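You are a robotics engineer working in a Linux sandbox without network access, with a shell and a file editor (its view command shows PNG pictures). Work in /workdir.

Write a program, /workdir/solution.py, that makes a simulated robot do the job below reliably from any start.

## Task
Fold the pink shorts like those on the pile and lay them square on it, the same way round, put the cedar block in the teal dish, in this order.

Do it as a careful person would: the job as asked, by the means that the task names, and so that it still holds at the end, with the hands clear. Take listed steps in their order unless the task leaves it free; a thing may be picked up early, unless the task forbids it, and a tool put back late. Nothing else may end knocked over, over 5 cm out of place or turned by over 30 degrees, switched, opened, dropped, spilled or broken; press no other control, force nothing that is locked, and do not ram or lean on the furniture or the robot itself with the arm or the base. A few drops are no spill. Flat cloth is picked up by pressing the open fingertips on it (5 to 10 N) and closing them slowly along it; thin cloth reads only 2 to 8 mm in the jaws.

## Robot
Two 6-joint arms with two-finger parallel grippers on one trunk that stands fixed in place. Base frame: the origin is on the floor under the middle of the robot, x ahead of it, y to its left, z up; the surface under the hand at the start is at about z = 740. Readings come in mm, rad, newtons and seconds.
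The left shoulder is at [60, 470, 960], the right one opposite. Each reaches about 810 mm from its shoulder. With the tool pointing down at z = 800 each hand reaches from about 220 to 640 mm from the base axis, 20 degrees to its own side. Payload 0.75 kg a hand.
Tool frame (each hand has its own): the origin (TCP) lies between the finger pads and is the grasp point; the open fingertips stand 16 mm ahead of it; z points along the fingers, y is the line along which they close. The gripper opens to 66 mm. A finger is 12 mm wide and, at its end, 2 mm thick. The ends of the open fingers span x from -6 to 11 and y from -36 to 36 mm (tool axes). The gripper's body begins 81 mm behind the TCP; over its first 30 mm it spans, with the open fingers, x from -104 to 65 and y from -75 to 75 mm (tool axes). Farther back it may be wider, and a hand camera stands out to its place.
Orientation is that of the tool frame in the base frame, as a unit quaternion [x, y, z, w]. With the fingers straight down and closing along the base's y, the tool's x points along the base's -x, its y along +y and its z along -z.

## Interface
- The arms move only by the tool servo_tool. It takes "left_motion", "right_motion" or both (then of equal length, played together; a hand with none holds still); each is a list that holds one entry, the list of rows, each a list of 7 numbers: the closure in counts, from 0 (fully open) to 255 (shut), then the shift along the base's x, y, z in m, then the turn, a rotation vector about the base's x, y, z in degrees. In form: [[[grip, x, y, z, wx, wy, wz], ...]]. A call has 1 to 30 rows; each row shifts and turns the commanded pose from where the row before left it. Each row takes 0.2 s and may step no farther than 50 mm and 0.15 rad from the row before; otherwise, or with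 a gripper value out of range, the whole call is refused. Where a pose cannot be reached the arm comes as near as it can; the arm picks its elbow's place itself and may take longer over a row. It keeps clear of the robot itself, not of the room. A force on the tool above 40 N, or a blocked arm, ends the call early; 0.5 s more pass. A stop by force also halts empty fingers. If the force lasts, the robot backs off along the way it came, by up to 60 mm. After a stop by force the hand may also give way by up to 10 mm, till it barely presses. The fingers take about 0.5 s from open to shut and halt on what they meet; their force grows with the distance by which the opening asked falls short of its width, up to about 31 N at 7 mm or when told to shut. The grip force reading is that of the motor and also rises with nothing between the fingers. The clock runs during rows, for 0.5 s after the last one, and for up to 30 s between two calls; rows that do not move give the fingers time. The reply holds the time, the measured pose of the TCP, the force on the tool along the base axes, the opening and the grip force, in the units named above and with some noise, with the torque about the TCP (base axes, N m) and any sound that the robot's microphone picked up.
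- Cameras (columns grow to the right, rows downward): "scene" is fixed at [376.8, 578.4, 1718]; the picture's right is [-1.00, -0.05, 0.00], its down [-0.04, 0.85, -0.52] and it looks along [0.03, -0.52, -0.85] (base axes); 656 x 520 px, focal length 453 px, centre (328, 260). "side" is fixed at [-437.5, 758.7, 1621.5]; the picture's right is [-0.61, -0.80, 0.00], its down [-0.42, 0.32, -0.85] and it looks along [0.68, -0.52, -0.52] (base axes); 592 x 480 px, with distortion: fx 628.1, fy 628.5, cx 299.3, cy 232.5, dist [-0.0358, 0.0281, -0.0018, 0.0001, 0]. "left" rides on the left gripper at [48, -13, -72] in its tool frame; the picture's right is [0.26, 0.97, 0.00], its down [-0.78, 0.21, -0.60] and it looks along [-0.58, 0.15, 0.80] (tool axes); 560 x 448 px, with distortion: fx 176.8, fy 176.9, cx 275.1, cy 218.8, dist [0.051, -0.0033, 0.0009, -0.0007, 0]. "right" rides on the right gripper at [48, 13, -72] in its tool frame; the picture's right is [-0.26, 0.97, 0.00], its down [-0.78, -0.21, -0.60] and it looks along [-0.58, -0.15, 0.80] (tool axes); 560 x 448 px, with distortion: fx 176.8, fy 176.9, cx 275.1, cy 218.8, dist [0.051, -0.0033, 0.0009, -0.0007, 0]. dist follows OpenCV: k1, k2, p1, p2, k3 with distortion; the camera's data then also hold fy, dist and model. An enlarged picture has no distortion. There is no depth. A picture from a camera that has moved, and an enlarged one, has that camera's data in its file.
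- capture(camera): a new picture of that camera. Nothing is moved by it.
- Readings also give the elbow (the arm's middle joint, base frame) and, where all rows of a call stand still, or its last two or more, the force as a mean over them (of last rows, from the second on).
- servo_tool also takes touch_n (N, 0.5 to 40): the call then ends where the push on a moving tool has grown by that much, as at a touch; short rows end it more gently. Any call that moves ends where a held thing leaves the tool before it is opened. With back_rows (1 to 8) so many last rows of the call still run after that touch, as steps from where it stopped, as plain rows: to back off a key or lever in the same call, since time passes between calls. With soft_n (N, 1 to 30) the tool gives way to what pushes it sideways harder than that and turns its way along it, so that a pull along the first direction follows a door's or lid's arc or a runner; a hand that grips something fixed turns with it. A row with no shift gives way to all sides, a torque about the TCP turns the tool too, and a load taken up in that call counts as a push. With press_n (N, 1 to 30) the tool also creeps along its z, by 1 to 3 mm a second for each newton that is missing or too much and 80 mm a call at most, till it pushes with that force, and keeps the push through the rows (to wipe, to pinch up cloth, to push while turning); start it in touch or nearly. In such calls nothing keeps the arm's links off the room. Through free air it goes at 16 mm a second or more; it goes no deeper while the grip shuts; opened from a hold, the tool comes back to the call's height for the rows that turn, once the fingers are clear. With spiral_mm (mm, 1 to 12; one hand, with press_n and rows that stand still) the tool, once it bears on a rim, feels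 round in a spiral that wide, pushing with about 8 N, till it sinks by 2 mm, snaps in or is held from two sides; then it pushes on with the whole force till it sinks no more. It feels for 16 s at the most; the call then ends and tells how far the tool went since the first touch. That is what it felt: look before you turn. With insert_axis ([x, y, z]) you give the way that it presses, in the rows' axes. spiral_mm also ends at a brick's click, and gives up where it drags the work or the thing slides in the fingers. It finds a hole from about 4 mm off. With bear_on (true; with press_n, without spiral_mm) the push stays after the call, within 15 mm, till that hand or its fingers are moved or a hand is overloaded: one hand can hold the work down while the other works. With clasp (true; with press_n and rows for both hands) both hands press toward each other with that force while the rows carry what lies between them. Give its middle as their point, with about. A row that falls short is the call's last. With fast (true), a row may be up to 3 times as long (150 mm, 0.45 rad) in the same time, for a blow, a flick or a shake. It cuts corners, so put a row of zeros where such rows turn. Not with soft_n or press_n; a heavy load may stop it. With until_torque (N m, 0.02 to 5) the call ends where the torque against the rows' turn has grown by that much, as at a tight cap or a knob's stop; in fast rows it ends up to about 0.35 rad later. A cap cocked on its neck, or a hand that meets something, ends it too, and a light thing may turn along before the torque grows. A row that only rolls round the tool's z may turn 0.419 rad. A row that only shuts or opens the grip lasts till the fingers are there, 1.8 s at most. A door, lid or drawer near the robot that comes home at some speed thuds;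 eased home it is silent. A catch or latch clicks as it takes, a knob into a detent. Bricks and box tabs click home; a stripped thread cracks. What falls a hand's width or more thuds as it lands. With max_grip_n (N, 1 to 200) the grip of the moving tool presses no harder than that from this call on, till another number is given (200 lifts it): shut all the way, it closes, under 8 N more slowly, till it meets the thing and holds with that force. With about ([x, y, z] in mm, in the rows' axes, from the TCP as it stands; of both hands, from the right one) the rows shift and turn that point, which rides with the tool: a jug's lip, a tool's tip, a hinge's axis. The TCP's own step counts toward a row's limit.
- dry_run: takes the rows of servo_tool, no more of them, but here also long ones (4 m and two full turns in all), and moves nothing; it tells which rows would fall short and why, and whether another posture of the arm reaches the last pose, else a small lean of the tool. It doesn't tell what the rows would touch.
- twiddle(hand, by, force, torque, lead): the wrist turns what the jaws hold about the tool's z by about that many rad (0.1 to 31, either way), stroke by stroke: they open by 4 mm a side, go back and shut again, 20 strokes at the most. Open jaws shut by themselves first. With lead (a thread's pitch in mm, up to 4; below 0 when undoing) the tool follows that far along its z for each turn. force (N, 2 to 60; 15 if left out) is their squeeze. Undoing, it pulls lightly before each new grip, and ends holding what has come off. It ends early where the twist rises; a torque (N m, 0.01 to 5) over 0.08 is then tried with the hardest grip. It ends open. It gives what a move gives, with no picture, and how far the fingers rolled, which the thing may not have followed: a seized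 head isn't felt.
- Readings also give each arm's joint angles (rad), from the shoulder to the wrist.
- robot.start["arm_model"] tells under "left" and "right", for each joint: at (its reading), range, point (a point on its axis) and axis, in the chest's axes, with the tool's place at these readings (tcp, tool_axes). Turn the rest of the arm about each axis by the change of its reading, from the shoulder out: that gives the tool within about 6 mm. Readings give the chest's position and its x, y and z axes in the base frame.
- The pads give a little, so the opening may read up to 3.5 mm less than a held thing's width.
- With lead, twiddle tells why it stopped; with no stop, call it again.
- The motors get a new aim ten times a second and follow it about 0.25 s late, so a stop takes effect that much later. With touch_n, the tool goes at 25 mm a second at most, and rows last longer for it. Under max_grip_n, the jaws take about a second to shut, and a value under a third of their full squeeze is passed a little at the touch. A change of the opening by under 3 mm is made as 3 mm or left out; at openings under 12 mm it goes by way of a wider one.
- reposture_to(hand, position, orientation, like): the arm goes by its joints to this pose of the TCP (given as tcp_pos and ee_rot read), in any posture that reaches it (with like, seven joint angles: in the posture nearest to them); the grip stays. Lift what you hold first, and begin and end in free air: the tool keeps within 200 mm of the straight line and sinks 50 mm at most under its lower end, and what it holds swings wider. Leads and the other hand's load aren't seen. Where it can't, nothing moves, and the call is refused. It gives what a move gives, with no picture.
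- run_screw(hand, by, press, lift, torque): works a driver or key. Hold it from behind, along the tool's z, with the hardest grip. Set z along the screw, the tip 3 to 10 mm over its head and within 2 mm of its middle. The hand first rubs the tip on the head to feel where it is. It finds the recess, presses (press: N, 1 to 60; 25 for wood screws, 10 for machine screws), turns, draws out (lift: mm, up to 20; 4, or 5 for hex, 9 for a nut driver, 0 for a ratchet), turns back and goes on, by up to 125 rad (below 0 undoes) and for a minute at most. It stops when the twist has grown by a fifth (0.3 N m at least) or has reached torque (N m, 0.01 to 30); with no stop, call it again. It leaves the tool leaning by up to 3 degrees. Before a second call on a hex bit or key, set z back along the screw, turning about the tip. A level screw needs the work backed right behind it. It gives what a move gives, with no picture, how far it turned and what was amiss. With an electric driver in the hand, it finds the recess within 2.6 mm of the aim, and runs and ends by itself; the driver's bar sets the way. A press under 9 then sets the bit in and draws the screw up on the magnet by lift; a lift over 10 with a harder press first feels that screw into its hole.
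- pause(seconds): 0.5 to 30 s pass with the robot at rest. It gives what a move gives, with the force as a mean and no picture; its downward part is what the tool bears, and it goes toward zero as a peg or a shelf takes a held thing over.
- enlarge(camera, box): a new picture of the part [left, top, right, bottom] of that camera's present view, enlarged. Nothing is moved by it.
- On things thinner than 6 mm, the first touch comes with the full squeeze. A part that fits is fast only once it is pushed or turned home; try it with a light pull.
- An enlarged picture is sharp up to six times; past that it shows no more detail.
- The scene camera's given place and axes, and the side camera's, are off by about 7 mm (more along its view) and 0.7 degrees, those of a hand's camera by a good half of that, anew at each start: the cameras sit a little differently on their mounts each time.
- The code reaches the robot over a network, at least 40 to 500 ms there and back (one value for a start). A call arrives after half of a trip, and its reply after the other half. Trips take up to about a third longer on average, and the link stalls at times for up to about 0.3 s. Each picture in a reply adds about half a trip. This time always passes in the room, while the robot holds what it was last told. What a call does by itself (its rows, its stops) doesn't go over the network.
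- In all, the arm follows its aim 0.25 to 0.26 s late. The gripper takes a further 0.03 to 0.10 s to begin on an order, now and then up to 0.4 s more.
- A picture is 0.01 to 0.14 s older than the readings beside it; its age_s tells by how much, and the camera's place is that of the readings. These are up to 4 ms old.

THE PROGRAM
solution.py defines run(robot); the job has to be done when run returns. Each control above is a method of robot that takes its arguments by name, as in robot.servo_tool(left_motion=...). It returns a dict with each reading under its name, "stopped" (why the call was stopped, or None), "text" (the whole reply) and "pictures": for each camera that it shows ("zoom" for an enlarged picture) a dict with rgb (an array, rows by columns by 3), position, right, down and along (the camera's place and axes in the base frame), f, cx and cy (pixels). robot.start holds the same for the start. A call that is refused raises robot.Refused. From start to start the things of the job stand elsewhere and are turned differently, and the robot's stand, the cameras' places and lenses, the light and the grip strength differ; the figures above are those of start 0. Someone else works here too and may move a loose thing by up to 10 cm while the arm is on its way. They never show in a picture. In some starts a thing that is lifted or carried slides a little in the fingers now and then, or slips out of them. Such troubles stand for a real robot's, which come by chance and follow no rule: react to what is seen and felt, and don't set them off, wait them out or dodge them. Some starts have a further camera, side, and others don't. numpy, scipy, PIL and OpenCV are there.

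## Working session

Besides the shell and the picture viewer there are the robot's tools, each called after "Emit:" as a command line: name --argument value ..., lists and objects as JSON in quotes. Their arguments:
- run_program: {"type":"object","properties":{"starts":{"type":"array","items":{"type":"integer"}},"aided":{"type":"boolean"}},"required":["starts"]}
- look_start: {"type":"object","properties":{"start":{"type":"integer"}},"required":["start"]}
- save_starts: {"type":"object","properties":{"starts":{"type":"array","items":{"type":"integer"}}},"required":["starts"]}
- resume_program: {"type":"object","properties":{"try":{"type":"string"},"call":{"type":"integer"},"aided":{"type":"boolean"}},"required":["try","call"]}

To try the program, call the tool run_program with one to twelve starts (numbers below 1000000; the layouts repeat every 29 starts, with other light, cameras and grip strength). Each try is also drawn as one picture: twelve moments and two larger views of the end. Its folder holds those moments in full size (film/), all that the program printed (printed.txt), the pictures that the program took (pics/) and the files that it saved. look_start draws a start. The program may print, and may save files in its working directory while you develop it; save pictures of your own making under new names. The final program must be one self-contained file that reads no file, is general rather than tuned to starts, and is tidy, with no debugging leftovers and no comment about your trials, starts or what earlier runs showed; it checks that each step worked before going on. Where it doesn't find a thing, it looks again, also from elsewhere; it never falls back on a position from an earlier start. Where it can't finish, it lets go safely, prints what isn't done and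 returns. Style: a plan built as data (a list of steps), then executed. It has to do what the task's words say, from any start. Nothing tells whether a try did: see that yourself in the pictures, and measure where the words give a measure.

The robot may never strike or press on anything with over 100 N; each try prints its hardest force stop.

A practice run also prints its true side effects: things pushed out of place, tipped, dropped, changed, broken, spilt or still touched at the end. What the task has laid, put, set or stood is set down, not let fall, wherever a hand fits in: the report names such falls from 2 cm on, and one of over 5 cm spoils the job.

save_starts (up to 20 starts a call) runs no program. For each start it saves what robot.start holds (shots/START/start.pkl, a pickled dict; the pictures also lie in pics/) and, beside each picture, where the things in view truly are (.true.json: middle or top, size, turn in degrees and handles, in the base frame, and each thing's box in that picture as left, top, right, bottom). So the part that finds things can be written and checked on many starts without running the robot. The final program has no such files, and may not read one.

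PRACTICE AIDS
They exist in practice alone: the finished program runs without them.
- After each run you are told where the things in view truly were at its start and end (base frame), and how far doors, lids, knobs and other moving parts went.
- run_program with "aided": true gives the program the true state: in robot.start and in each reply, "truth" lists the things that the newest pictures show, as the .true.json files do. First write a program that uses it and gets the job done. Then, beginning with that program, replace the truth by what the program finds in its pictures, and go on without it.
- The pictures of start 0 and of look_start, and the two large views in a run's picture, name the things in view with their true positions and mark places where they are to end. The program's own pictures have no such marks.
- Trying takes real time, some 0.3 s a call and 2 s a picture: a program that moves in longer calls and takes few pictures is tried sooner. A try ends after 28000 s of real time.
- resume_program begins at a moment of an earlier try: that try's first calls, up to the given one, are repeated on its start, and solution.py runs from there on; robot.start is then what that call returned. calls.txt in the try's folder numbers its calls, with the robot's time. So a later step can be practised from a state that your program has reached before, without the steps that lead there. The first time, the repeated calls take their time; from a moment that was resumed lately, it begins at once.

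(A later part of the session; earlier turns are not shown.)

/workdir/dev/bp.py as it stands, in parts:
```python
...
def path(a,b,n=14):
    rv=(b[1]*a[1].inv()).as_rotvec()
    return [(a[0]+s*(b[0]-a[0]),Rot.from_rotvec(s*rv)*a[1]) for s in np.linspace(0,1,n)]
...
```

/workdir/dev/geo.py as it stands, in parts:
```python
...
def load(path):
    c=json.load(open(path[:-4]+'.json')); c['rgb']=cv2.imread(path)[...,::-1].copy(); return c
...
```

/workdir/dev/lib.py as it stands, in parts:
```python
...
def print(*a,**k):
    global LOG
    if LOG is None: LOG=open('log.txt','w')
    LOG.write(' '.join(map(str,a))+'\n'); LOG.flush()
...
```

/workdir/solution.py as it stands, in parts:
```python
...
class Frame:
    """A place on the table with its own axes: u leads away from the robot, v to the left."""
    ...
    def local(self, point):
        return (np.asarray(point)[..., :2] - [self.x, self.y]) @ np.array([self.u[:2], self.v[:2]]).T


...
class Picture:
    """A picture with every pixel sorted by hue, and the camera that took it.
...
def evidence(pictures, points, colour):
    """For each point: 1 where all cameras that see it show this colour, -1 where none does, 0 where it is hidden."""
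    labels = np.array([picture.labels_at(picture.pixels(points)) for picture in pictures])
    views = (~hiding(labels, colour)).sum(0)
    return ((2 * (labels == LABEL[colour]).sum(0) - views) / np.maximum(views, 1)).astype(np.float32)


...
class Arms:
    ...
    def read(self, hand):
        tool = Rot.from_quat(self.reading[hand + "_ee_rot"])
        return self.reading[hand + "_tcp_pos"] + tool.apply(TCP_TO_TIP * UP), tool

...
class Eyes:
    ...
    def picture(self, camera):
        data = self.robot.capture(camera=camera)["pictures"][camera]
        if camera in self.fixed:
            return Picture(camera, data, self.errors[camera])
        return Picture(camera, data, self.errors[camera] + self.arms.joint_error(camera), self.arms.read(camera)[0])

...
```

Emit:
run_program --starts '[296,297,298,299,300,301,302,303,304,305,306,323]'

```text
start 296: the program ran to its end; ended at 241 s after 188 calls; force stops 0; side effects: none; picture: runs/047_start296/film.png
truly, at the start (base frame, mm): pink shorts middle [476.0, 40.0, 743.0], its own corners (two of the hem, then the upper outer ends) [[238.0, -277.0, 746.0], [238.0, 357.0, 746.0], [718.0, 239.0, 746.0], [717.0, -155.0, 750.0]], the middle of its top edge [718.0, 40.0, 743.0], 100% lying open; cedar block middle [620.0, -338.0, 751.0], turned -118.0 degrees; teal dish top [611.0, 401.0, 744.0], turned -87.0 degrees; folded blue shorts middle [372.0, -458.0, 764.0], turned -83.0 degrees; teal dish middle [611.0, 401.0, 751.0], turned -87.0 degrees; folded yellow shorts middle [379.0, -463.0, 748.0], turned -85.0 degrees
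truly, at the end (base frame, mm): pink shorts middle [379.0, -427.0, 781.0], its own corners (two of the hem, then the upper outer ends) [[444.0, -608.0, 762.0], [460.0, -602.0, 782.0], [514.0, -465.0, 774.0], [521.0, -472.0, 795.0]], the middle of its top edge [507.0, -277.0, 786.0], 31% lying open; cedar block middle [616.0, 403.0, 755.0], turned -8.0 degrees; teal dish top [611.0, 401.0, 744.0], turned -87.0 degrees; folded blue shorts middle [385.0, -446.0, 764.0], turned -86.0 degrees; folded yellow shorts middle [393.0, -443.0, 748.0], turned -88.0 degrees; teal dish middle [611.0, 401.0, 751.0], turned -87.0 degrees

start 297: the program ran to its end; ended at 328 s after 186 calls; force stops 0; side effects: none; picture: runs/047_start297/film.png
truly, at the start (base frame, mm): pink shorts middle [476.0, 40.0, 743.0], its own corners (two of the hem, then the upper outer ends) [[238.0, -277.0, 746.0], [238.0, 357.0, 746.0], [718.0, 239.0, 746.0], [717.0, -155.0, 750.0]], the middle of its top edge [718.0, 40.0, 743.0], 100% lying open; cedar block middle [646.0, -395.0, 751.0], turned -134.0 degrees; teal dish top [451.0, 439.0, 744.0], turned -82.0 degrees; folded blue shorts middle [367.0, -443.0, 764.0], turned -84.0 degrees; folded yellow shorts middle [373.0, -448.0, 748.0], turned -87.0 degrees
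truly, at the end (base frame, mm): pink shorts middle [354.0, -422.0, 782.0], its own corners (two of the hem, then the upper outer ends) [[439.0, -579.0, 772.0], [451.0, -592.0, 772.0], [499.0, -458.0, 773.0], [501.0, -445.0, 796.0]], the middle of its top edge [473.0, -268.0, 773.0], 31% lying open; cedar block middle [452.0, 437.0, 755.0], turned -4.0 degrees; teal dish top [451.0, 439.0, 744.0], turned -82.0 degrees; folded blue shorts middle [365.0, -444.0, 764.0], turned -84.0 degrees; folded yellow shorts middle [373.0, -443.0, 748.0], turned -87.0 degrees; teal dish middle [451.0, 439.0, 751.0], turned -82.0 degrees

start 298: the program ran to its end; ended at 267 s after 190 calls; force stops 0; side effects: none; picture: runs/047_start298/film.png
truly, at the start (base frame, mm): pink shorts middle [426.0, -10.0, 743.0], its own corners (two of the hem, then the upper outer ends) [[188.0, -327.0, 746.0], [188.0, 307.0, 746.0], [668.0, 189.0, 746.0], [667.0, -205.0, 750.0]], the middle of its top edge [668.0, -10.0, 743.0], 100% lying open; cedar block middle [614.0, -477.0, 751.0], turned 45.0 degrees; teal dish top [555.0, 341.0, 744.0], turned -103.0 degrees; teal dish middle [555.0, 341.0, 751.0], turned -103.0 degrees
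truly, at the end (base frame, mm): pink shorts middle [327.0, -472.0, 781.0], its own corners (two of the hem, then the upper outer ends) [[357.0, -605.0, 773.0], [390.0, -656.0, 772.0], [467.0, -546.0, 773.0], [465.0, -518.0, 799.0]], the middle of its top edge [483.0, -349.0, 775.0], 31% lying open; cedar block middle [551.0, 340.0, 755.0], turned 165.0 degrees; teal dish top [555.0, 341.0, 744.0], turned -103.0 degrees; folded blue shorts middle [342.0, -494.0, 764.0], turned -97.0 degrees; folded yellow shorts middle [350.0, -491.0, 748.0], turned -99.0 degrees; teal dish middle [555.0, 341.0, 751.0], turned -103.0 degrees

start 299: the program ran to its end; ended at 315 s after 186 calls; force stops 0; side effects: none; picture: runs/047_start299/film.png
truly, at the start (base frame, mm): pink shorts middle [426.0, -10.0, 743.0], its own corners (two of the hem, then the upper outer ends) [[188.0, -327.0, 746.0], [188.0, 307.0, 746.0], [668.0, 189.0, 746.0], [667.0, -205.0, 750.0]], the middle of its top edge [668.0, -10.0, 743.0], 100% lying open; cedar block middle [594.0, -419.0, 751.0], turned 57.0 degrees; teal dish top [430.0, 363.0, 744.0], turned -94.0 degrees; folded blue shorts middle [335.0, -496.0, 764.0], turned -84.0 degrees; folded yellow shorts middle [341.0, -501.0, 748.0], turned -87.0 degrees
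truly, at the end (base frame, mm): pink shorts middle [335.0, -481.0, 782.0], its own corners (two of the hem, then the upper outer ends) [[420.0, -630.0, 771.0], [429.0, -644.0, 776.0], [482.0, -527.0, 766.0], [469.0, -523.0, 806.0]], the middle of its top edge [464.0, -336.0, 784.0], 30% lying open; cedar block middle [431.0, 362.0, 755.0], turned 164.0 degrees; teal dish top [430.0, 363.0, 744.0], turned -94.0 degrees; folded blue shorts middle [341.0, -503.0, 764.0], turned -89.0 degrees; folded yellow shorts middle [350.0, -500.0, 748.0], turned -92.0 degrees; teal dish middle [430.0, 363.0, 751.0], turned -94.0 degrees

start 300: the program ran to its end; ended at 307 s after 177 calls; force stops 0; side effects: none; picture: runs/047_start300/film.png
truly, at the start (base frame, mm): pink shorts middle [476.0, -60.0, 743.0], its own corners (two of the hem, then the upper outer ends) [[238.0, -377.0, 746.0], [238.0, 257.0, 746.0], [718.0, 139.0, 746.0], [717.0, -255.0, 750.0]], the middle of its top edge [718.0, -60.0, 743.0], 100% lying open; cedar block middle [615.0, -551.0, 751.0], turned 141.0 degrees; teal dish top [531.0, 336.0, 744.0], turned -76.0 degrees; folded blue shorts middle [410.0, -549.0, 764.0], turned -85.0 degrees; folded yellow shorts middle [417.0, -554.0, 748.0], turned -88.0 degrees
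truly, at the end (base frame, mm): pink shorts middle [405.0, -545.0, 781.0], its own corners (two of the hem, then the upper outer ends) [[480.0, -706.0, 772.0], [505.0, -706.0, 773.0], [552.0, -573.0, 772.0], [558.0, -575.0, 791.0]], the middle of its top edge [533.0, -386.0, 783.0], 32% lying open; cedar block middle [529.0, 332.0, 755.0], turned -16.0 degrees; teal dish top [531.0, 336.0, 744.0], turned -76.0 degrees; folded blue shorts middle [415.0, -554.0, 764.0], turned -84.0 degrees; folded yellow shorts middle [423.0, -554.0, 748.0], turned -87.0 degrees; teal dish middle [531.0, 336.0, 751.0], turned -76.0 degrees

start 301: the program ran to its end; ended at 310 s after 194 calls; force stops 0; side effects: none; picture: runs/047_start301/film.png
truly, at the start (base frame, mm): pink shorts middle [426.0, 40.0, 743.0], its own corners (two of the hem, then the upper outer ends) [[188.0, -277.0, 746.0], [188.0, 357.0, 746.0], [668.0, 239.0, 746.0], [667.0, -155.0, 750.0]], the middle of its top edge [668.0, 40.0, 743.0], 100% lying open; cedar block middle [639.0, -344.0, 751.0], turned -55.0 degrees; teal dish top [526.0, 395.0, 744.0], turned -76.0 degrees; folded blue shorts middle [400.0, -472.0, 764.0], turned -91.0 degrees; folded yellow shorts middle [406.0, -477.0, 748.0], turned -93.0 degrees
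truly, at the end (base frame, mm): pink shorts middle [387.0, -467.0, 782.0], its own corners (two of the hem, then the upper outer ends) [[455.0, -629.0, 773.0], [479.0, -623.0, 782.0], [512.0, -538.0, 773.0], [528.0, -526.0, 795.0]], the middle of its top edge [537.0, -345.0, 776.0], 30% lying open; cedar block middle [525.0, 391.0, 755.0], turned 170.0 degrees; teal dish top [526.0, 395.0, 744.0], turned -76.0 degrees; folded blue shorts middle [400.0, -477.0, 764.0], turned -90.0 degrees; folded yellow shorts middle [409.0, -476.0, 748.0], turned -93.0 degrees; teal dish middle [526.0, 395.0, 751.0], turned -76.0 degrees

start 302: the program ran to its end; ended at 252 s after 196 calls; force stops 0; side effects: none; picture: runs/047_start302/film.png
truly, at the start (base frame, mm): pink shorts middle [426.0, -10.0, 743.0], its own corners (two of the hem, then the upper outer ends) [[188.0, -327.0, 746.0], [188.0, 307.0, 746.0], [668.0, 189.0, 746.0], [667.0, -205.0, 750.0]], the middle of its top edge [668.0, -10.0, 743.0], 100% lying open; cedar block middle [605.0, -389.0, 751.0], turned 91.0 degrees; teal dish top [604.0, 335.0, 744.0], turned -96.0 degrees; folded blue shorts middle [404.0, -505.0, 764.0], turned -93.0 degrees; folded yellow shorts middle [410.0, -511.0, 748.0], turned -95.0 degrees; teal dish middle [604.0, 335.0, 751.0], turned -96.0 degrees
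truly, at the end (base frame, mm): pink shorts middle [395.0, -493.0, 782.0], its own corners (two of the hem, then the upper outer ends) [[395.0, -627.0, 773.0], [461.0, -675.0, 774.0], [532.0, -560.0, 773.0], [542.0, -540.0, 789.0]], the middle of its top edge [547.0, -365.0, 773.0], 31% lying open; cedar block middle [604.0, 332.0, 755.0], turned -14.0 degrees; teal dish top [604.0, 335.0, 744.0], turned -96.0 degrees; folded blue shorts middle [408.0, -509.0, 764.0], turned -92.0 degrees; folded yellow shorts middle [416.0, -509.0, 748.0], turned -95.0 degrees; teal dish middle [604.0, 335.0, 751.0], turned -96.0 degrees

start 303: the program ran to its end; ended at 236 s after 188 calls; force stops 0; side effects: none; picture: runs/047_start303/film.png
truly, at the start (base frame, mm): pink shorts middle [426.0, 40.0, 743.0], its own corners (two of the hem, then the upper outer ends) [[188.0, -277.0, 746.0], [188.0, 357.0, 746.0], [668.0, 239.0, 746.0], [667.0, -155.0, 750.0]], the middle of its top edge [668.0, 40.0, 743.0], 100% lying open; cedar block middle [713.0, -258.0, 751.0], turned -162.0 degrees; teal dish top [604.0, 438.0, 744.0], turned -128.0 degrees; folded blue shorts middle [313.0, -469.0, 764.0], turned -90.0 degrees; folded yellow shorts middle [319.0, -475.0, 748.0], turned -93.0 degrees; teal dish middle [604.0, 438.0, 751.0], turned -128.0 degrees
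truly, at the end (base frame, mm): pink shorts middle [325.0, -447.0, 782.0], its own corners (two of the hem, then the upper outer ends) [[363.0, -603.0, 773.0], [369.0, -634.0, 783.0], [478.0, -511.0, 770.0], [469.0, -493.0, 804.0]], the middle of its top edge [485.0, -316.0, 780.0], 31% lying open; cedar block middle [607.0, 440.0, 755.0], turned -4.0 degrees; teal dish top [604.0, 438.0, 744.0], turned -128.0 degrees; folded blue shorts middle [338.0, -469.0, 764.0], turned -93.0 degrees; folded yellow shorts middle [346.0, -469.0, 748.0], turned -95.0 degrees; teal dish middle [604.0, 438.0, 751.0], turned -128.0 degrees

start 304: the program ran to its end; ended at 221 s after 177 calls; force stops 0; side effects: none; picture: runs/047_start304/film.png
truly, at the start (base frame, mm): pink shorts middle [426.0, -10.0, 743.0], its own corners (two of the hem, then the upper outer ends) [[188.0, -327.0, 746.0], [188.0, 307.0, 746.0], [668.0, 189.0, 746.0], [667.0, -205.0, 750.0]], the middle of its top edge [668.0, -10.0, 743.0], 100% lying open; cedar block middle [637.0, -381.0, 751.0], turned -99.0 degrees; teal dish top [447.0, 380.0, 744.0], turned -87.0 degrees; teal dish middle [447.0, 380.0, 751.0], turned -87.0 degrees; folded blue shorts middle [399.0, -510.0, 764.0], turned -84.0 degrees
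truly, at the end (base frame, mm): pink shorts middle [398.0, -494.0, 781.0], its own corners (two of the hem, then the upper outer ends) [[482.0, -648.0, 773.0], [496.0, -665.0, 767.0], [552.0, -531.0, 769.0], [541.0, -508.0, 803.0]], the middle of its top edge [517.0, -336.0, 775.0], 32% lying open; cedar block middle [445.0, 375.0, 755.0], turned -15.0 degrees; teal dish top [447.0, 380.0, 744.0], turned -87.0 degrees; folded blue shorts middle [410.0, -506.0, 764.0], turned -81.0 degrees; folded yellow shorts middle [417.0, -498.0, 748.0], turned -84.0 degrees; teal dish middle [447.0, 380.0, 751.0], turned -87.0 degrees

start 305: the program ran to its end; ended at 272 s after 208 calls; force stops 0; side effects: none; picture: runs/047_start305/film.png
truly, at the start (base frame, mm): pink shorts middle [476.0, -60.0, 743.0], its own corners (two of the hem, then the upper outer ends) [[238.0, -377.0, 746.0], [238.0, 257.0, 746.0], [718.0, 139.0, 746.0], [717.0, -255.0, 750.0]], the middle of its top edge [718.0, -60.0, 743.0], 100% lying open; cedar block middle [716.0, -347.0, 751.0], turned -123.0 degrees; teal dish top [614.0, 294.0, 744.0], turned -87.0 degrees; folded blue shorts middle [398.0, -549.0, 764.0], turned -85.0 degrees; folded yellow shorts middle [404.0, -554.0, 748.0], turned -88.0 degrees
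truly, at the end (base frame, mm): pink shorts middle [382.0, -537.0, 783.0], its own corners (two of the hem, then the upper outer ends) [[466.0, -698.0, 773.0], [473.0, -707.0, 796.0], [516.0, -578.0, 773.0], [527.0, -572.0, 796.0]], the middle of its top edge [507.0, -384.0, 776.0], 30% lying open; cedar block middle [623.0, 298.0, 755.0], turned -17.0 degrees; teal dish top [619.0, 298.0, 744.0], turned -87.0 degrees; folded blue shorts middle [396.0, -556.0, 764.0], turned -83.0 degrees; folded yellow shorts middle [404.0, -552.0, 748.0], turned -86.0 degrees; teal dish middle [619.0, 298.0, 751.0], turned -87.0 degrees
The folded shorts seem to lie up to 15 mm off the pile's edges.

start 306: the program ran to its end; ended at 235 s after 192 calls; force stops 0; side effects: none; picture: runs/047_start306/film.png
truly, at the start (base frame, mm): pink shorts middle [426.0, 40.0, 743.0], its own corners (two of the hem, then the upper outer ends) [[188.0, -277.0, 746.0], [188.0, 357.0, 746.0], [668.0, 239.0, 746.0], [667.0, -155.0, 750.0]], the middle of its top edge [668.0, 40.0, 743.0], 100% lying open; cedar block middle [719.0, -362.0, 751.0], turned -97.0 degrees; teal dish top [621.0, 379.0, 744.0], turned -125.0 degrees; folded blue shorts middle [386.0, -445.0, 764.0], turned -92.0 degrees; folded yellow shorts middle [392.0, -451.0, 748.0], turned -95.0 degrees; teal dish middle [621.0, 379.0, 751.0], turned -125.0 degrees
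truly, at the end (base frame, mm): pink shorts middle [381.0, -431.0, 782.0], its own corners (two of the hem, then the upper outer ends) [[430.0, -594.0, 773.0], [439.0, -609.0, 780.0], [521.0, -500.0, 771.0], [507.0, -485.0, 806.0]], the middle of its top edge [527.0, -303.0, 781.0], 31% lying open; cedar block middle [626.0, 375.0, 755.0], turned -9.0 degrees; teal dish top [621.0, 379.0, 744.0], turned -125.0 degrees; folded blue shorts middle [387.0, -445.0, 764.0], turned -91.0 degrees; folded yellow shorts middle [397.0, -439.0, 748.0], turned -94.0 degrees; teal dish middle [621.0, 379.0, 751.0], turned -125.0 degrees

start 323: the program ran to its end; ended at 290 s after 191 calls; force stops 0; side effects: none; picture: runs/047_start323/film.png
truly, at the start (base frame, mm): pink shorts middle [476.0, 90.0, 743.0], its own corners (two of the hem, then the upper outer ends) [[238.0, -227.0, 746.0], [238.0, 407.0, 746.0], [718.0, 289.0, 746.0], [717.0, -105.0, 750.0]], the middle of its top edge [718.0, 90.0, 743.0], 100% lying open; cedar block middle [651.0, -271.0, 751.0], turned -57.0 degrees; teal dish top [627.0, 440.0, 744.0], turned -99.0 degrees; teal dish middle [627.0, 440.0, 751.0], turned -99.0 degrees; folded blue shorts middle [407.0, -418.0, 764.0], turned -89.0 degrees; folded yellow shorts middle [414.0, -424.0, 748.0], turned -91.0 degrees
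truly, at the end (base frame, mm): pink shorts middle [396.0, -409.0, 783.0], its own corners (two of the hem, then the upper outer ends) [[439.0, -590.0, 766.0], [473.0, -580.0, 780.0], [546.0, -442.0, 774.0], [544.0, -445.0, 799.0]], the middle of its top edge [528.0, -253.0, 781.0], 30% lying open; cedar block middle [629.0, 439.0, 755.0], turned 176.0 degrees; teal dish top [627.0, 440.0, 744.0], turned -99.0 degrees; folded blue shorts middle [407.0, -421.0, 764.0], turned -87.0 degrees; folded yellow shorts middle [415.0, -420.0, 748.0], turned -90.0 degrees; teal dish middle [627.0, 440.0, 751.0], turned -99.0 degrees
```

```bash
cd /workdir; cat dev/uc.py; cat dev/uv.py; python3 dev/uv.py 047
python3 dev/uc.py <<'EOF'
296 379 -427 444 -608 762 460 -602 782 514 -465 774 521 -472 795 507 -277 786 385 -446 -86
297 354 -422 439 -579 772 451 -592 772 499 -458 773 501 -445 796 473 -268 773 365 -444 -84
298 327 -472 357 -605 773 390 -656 772 467 -546 773 465 -518 799 483 -349 775 342 -494 -97
299 335 -481 420 -630 771 429 -644 776 482 -527 766 469 -523 806 464 -336 784 341 -503 -89
300 405 -545 480 -706 772 505 -706 773 552 -573 772 558 -575 791 533 -386 783 415 -554 -84
301 387 -467 455 -629 773 479 -623 782 512 -538 773 528 -526 795 537 -345 776 400 -477 -90
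302 395 -493 395 -627 773 461 -675 774 532 -560 773 542 -540 789 547 -365 773 408 -509 -92
303 325 -447 363 -603 773 369 -634 783 478 -511 770 469 -493 804 485 -316 780 338 -469 -93
304 398 -494 482 -648 773 496 -665 767 552 -531 769 541 -508 803 517 -336 775 410 -506 -81
305 382 -537 466 -698 773 473 -707 796 516 -578 773 527 -572 796 507 -384 776 396 -556 -83
306 381 -431 430 -594 773 439 -609 780 521 -500 771 507 -485 806 527 -303 781 387 -445 -91
323 396 -409 439 -590 766 473 -580 780 546 -442 774 544 -445 799 528 -253 781 407 -421 -87
EOF
```

```text
import sys,numpy as np
sys.path.insert(0,'/workdir/dev'); import sol
# lines: start | pinkmid xy | 5 corners xyz | blue x y yaw
for l in sys.stdin:
    a=[float(x) for x in l.split()]
    if not a: continue
    F=sol.Frame(a[-3],a[-2],a[-1]+90); P=np.array(a[3:18]).reshape(5,3); q=F.local(P)
    print(int(a[0]),'mid',F.local(np.array(a[1:3])).round(),'far',[int(x) for x in q[2:,0]-139],'hem far',[int(x) for x in q[:2,0]-139],'right',[int(x) for x in -q[:2,1]-158.5],'left',int(q[4,1]-158.5),'z',[int(z) for z in P[:,2]-772])
import sys,glob,cv2,json,numpy as np
sys.path.insert(0,'/workdir/dev')
from geo import *
import sol
# unaided runs: last view of the packet from above. usage: uv.py RUN [W] [starts]
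run=sys.argv[1]; W=int(sys.argv[2]) if len(sys.argv)>2 else 400; ims=[]
for d in sorted(glob.glob(f'/workdir/runs/{run}_start*'),key=lambda f:int(f.split('start')[1])):
    s=d.split('start')[1]
    if len(sys.argv)>3 and s not in sys.argv[3:]: continue
    fs=[f for f in sorted(glob.glob(d+'/pics/*_right.png')) if 1150<json.load(open(f[:-3]+'json'))['position'][2]<1200]
    p=load(fs[-1]); P=sol.Picture('right',p,np.zeros(6))
    x,y=np.mgrid[100:700:5,-800:100:5]; pts=np.stack([x,y,x*0+785],-1); e=sol.evidence([P],pts,'pink')>0
    c=pts[e].mean(0) if e.any() else np.array([350,-450,785])
    U,V=np.meshgrid(np.arange(200,-200,-.8),np.arange(220,-220,-.8),indexing='ij'); uv=P.pixels(sol.Frame(c[0],c[1],0).at(U,V,783)).astype(np.float32)
    im=cv2.remap(p['rgb'],uv[...,0],uv[...,1],cv2.INTER_CUBIC); im=cv2.resize(im,(W,int(W*10/11)),interpolation=cv2.INTER_AREA)
    cv2.putText(im,s,(4,im.shape[0]-6),0,0.6,(0,255,0),2); ims.append(im)
cols=min(4,len(ims))
while len(ims)%cols: ims.append(ims[0]*0)
cv2.imwrite('/workdir/dev/v.png',np.vstack([np.hstack(ims[i:i+cols]) for i in range(0,len(ims),cols)])[...,::-1])
296 mid [-5. 19.] far [-11, -5, -5] hem far [-91, -75] right [7, 2] left 1 z [-10, 10, 2, 23, 14]
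297 mid [-9. 23.] far [-7, -3, -13] hem far [-79, -68] right [-16, -2] left 5 z [0, 0, 1, 24, 1]
298 mid [-18.  20.] far [-8, -13, -16] hem far [-110, -71] right [-50, -3] left 2 z [1, 0, 1, 27, 3]
299 mid [-6. 22.] far [1, -11, -13] hem far [-62, -53] right [-30, -15] left 6 z [-1, 4, -6, 34, 12]
300 mid [-9. 10.] far [-4, 1, -4] hem far [-90, -65] right [0, 2] left -3 z [0, 1, 0, 19, 11]
301 mid [-13.  10.] far [-27, -11, -2] hem far [-84, -60] right [-6, -12] left -26 z [1, 10, 1, 23, 4]
302 mid [-14.  16.] far [-13, -3, -5] hem far [-147, -80] right [-40, 5] left -9 z [1, 2, 1, 17, 1]
303 mid [-14.  21.] far [3, -6, 0] hem far [-107, -99] right [-25, 4] left 1 z [1, 11, -2, 32, 8]
304 mid [-10.  14.] far [-2, -9, -6] hem far [-90, -78] right [-6, 11] left -7 z [1, -5, -3, 31, 3]
305 mid [-12.  21.] far [-22, -10, -7] hem far [-86, -80] right [-9, 0] left -1 z [1, 24, 1, 24, 4]
306 mid [-6. 14.] far [-4, -18, -1] hem far [-93, -84] right [-10, 4] left -14 z [1, 8, -1, 34, 9]
323 mid [-10.  13.] far [-1, -3, -9] hem far [-115, -81] right [11, 3] left 2 z [-6, 8, 2, 27, 9]
```

View /workdir/dev/v.png

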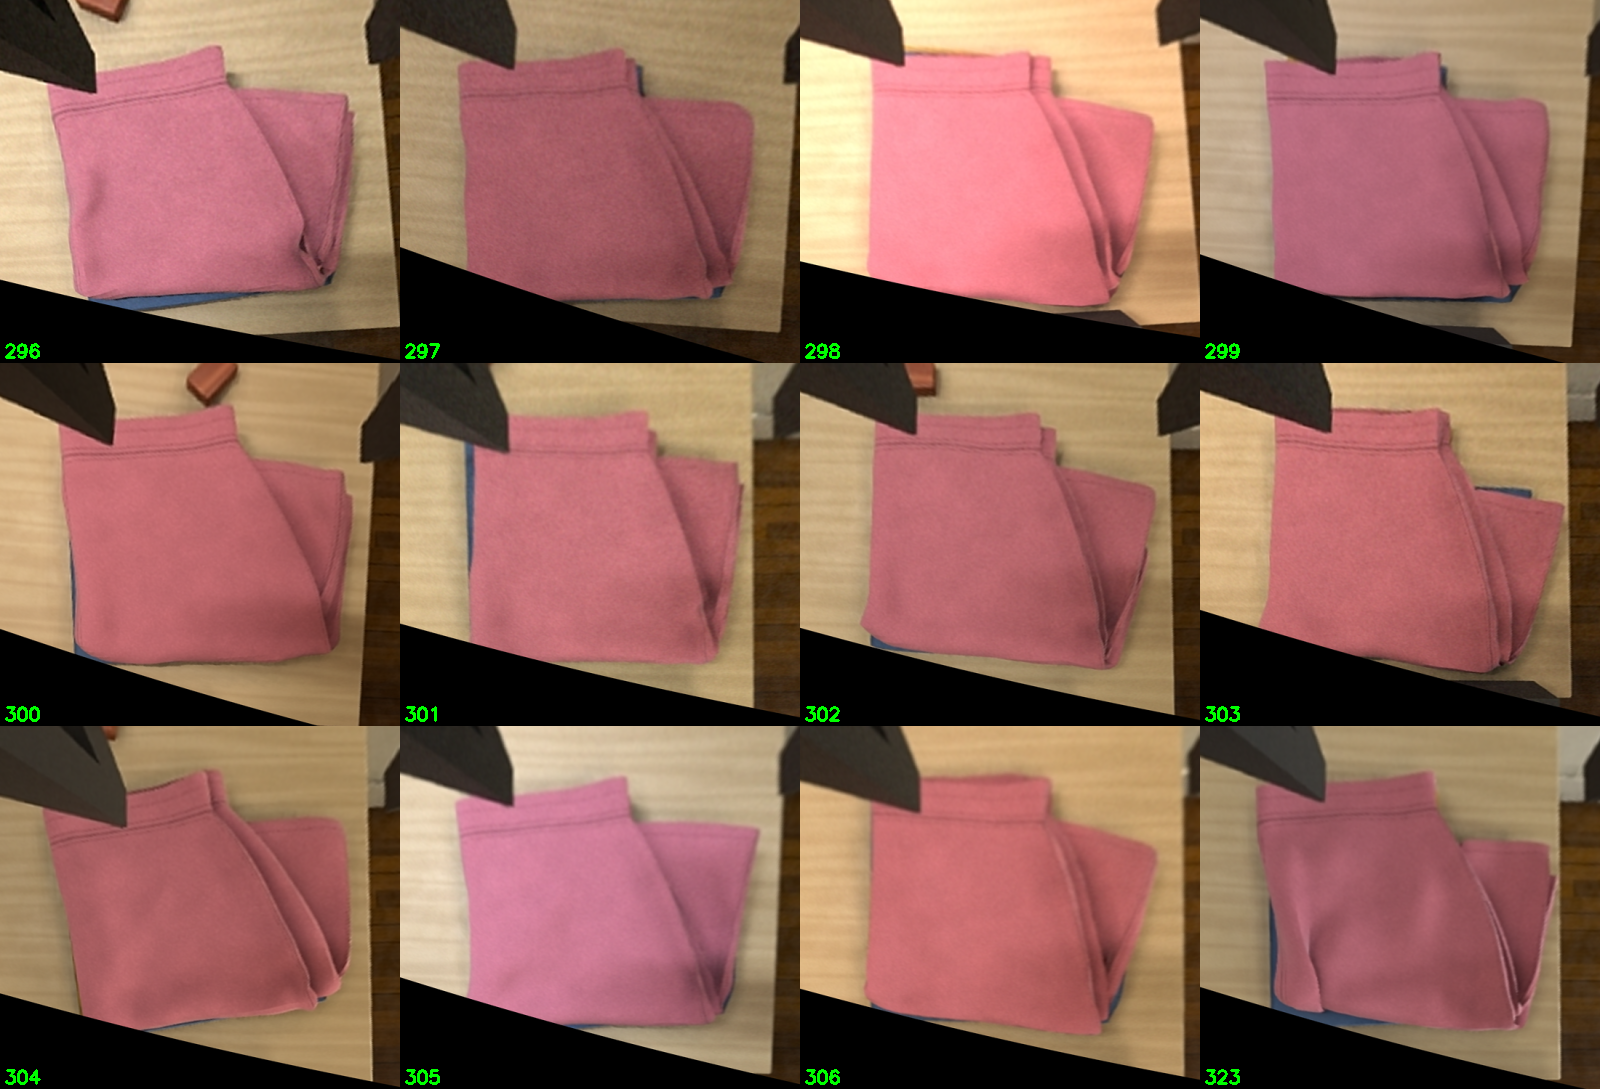

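```bash
cd /workdir; cat > dev/un.py <<'EOF'
# unaided runs: extents of the final packet along the true pile's axes, from the last scene picture.
# The camera's small error is taken out with the true waistband corner. stdin: start blue x y yaw, far(true max), right(true max)
import sys,glob,numpy as np
sys.path.insert(0,'/workdir/dev'); import sol, json
from geo import load
run=sys.argv[1]
for l in sys.stdin:
    s,x,y,yaw,far,right=map(float,l.split()); d=f'/workdir/runs/{run}_start{int(s)}'
    fs=[f for f in sorted(glob.glob(d+'/pics/*_right.png')) if 1150<json.load(open(f[:-3]+'json'))['position'][2]<1200]
    P=sol.Picture('right',load(fs[0]),np.zeros(6)) if 0 else None
    out=[]
    for f in fs[-1:]+[g for g in sorted(glob.glob(d+'/pics/*_right.png')) if json.load(open(g[:-3]+'json'))['position'][2]>1200][-1:]:
        P=sol.Picture('right',load(f),np.zeros(6)); X,Y=np.mgrid[100:700:2,-800:100:2]; pts=np.stack([X,Y,X*0+785],-1)
        import cv2
        e=(sol.evidence([P],pts,'pink')>0).astype(np.uint8); e=cv2.morphologyEx(e,cv2.MORPH_OPEN,np.ones((3,3)))
        n,lab,st,_=cv2.connectedComponentsWithStats(e); e=lab==1+st[1:,4].argmax()
        (c,(a,b),ang)=cv2.minAreaRect(pts[e][:,:2].astype(np.float32))
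        q=sol.Frame(0,0,yaw+90).local(pts[e]); L,W=np.ptp(q,axis=0)
        out.append(f"{f[-13:-10]} size {L:.0f}x{W:.0f} near {L-278-far:.0f} left {W-317-right:.0f}")
    print(int(s),'far',far,'right',right,*out)
EOF
python3 dev/un.py 047 <<'EOF'
296 385 -446 -86 -5 7
297 365 -444 -84 -3 -2
298 342 -494 -97 -8 -3
299 341 -503 -89 1 -15
300 415 -554 -84 1 2
301 400 -477 -90 -2 -6
302 408 -509 -92 -3 5
303 338 -469 -93 3 4
304 410 -506 -81 -2 11
305 396 -556 -83 -7 0
306 387 -445 -91 -1 4
323 407 -421 -87 -1 11
EOF
python3 - <<'EOF'
import ast
src=open('/workdir/solution.py').read(); t=ast.parse(src)
loads={n.id for n in ast.walk(t) if isinstance(n,ast.Name) and isinstance(n.ctx,ast.Load)}|{n.attr for n in ast.walk(t) if isinstance(n,ast.Attribute) and isinstance(n.ctx,ast.Load)}
for n in ast.walk(t):
    if isinstance(n,(ast.FunctionDef,ast.ClassDef)) and n.name not in loads and not n.name.startswith('__'): print('unused def',n.name)
    if isinstance(n,ast.alias) and (n.asname or n.name) not in loads: print('unused import',n.name)
    if isinstance(n,ast.Attribute) and isinstance(n.ctx,ast.Store) and n.attr not in loads: print('unused attr',n.attr,n.lineno)
    if isinstance(n,ast.FunctionDef):
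        L={m.id for m in ast.walk(n) if isinstance(m,ast.Name) and isinstance(m.ctx,ast.Load)}
        for m in ast.walk(n):
            if isinstance(m,ast.Name) and isinstance(m.ctx,ast.Store) and m.id not in L and m.id!='_': print('unused local',n.name,m.id,m.lineno)
        for a in n.args.args:
            if a.arg not in L and a.arg!='self': print('unused arg',n.name,a.arg)
for n in t.body:
    if isinstance(n,ast.Assign):
        for m in ast.walk(n):
            if isinstance(m,ast.Name) and isinstance(m.ctx,ast.Store) and m.id not in loads: print('unused global',m.id)
EOF
grep -n "open(\|truth\|import \|print(" solution.py
```

```text
296 far -5.0 right 7.0 158 size 272x329 near -1 left 5
297 far -3.0 right -2.0 159 size 286x325 near 11 left 10
298 far -8.0 right -3.0 161 size 274x314 near 4 left 0
299 far 1.0 right -15.0 157 size 269x306 near -10 left 4
300 far 1.0 right 2.0 148 size 285x316 near 6 left -3
301 far -2.0 right -6.0 166 size 276x296 near 0 left -15
302 far -3.0 right 5.0 146 size 275x314 near 0 left -8
303 far 3.0 right 4.0 158 size 285x324 near 4 left 3
304 far -2.0 right 11.0 146 size 276x321 near -0 left -7
305 far -7.0 right 0.0 166 size 280x334 near 9 left 17
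306 far -1.0 right 4.0 161 size 281x314 near 4 left -7
323 far -1.0 right 11.0 146 size 286x322 near 9 left -6
unused def run
7:import re
8:from dataclasses import dataclass
9:from itertools import compress
11:import cv2
12:import numpy as np
13:from scipy.ndimage import map_coordinates
14:from scipy.optimize import least_squares
15:from scipy.spatial.transform import Rotation as Rot
1033:            print(f"The folded shorts seem to lie up to {np.abs(beyond).max():.0f} mm off the pile's edges.")
1188:        print(f"Could not {name}: {trouble}.")
1222:        print("Not done: " + "; ".join(undone) + ".")
```

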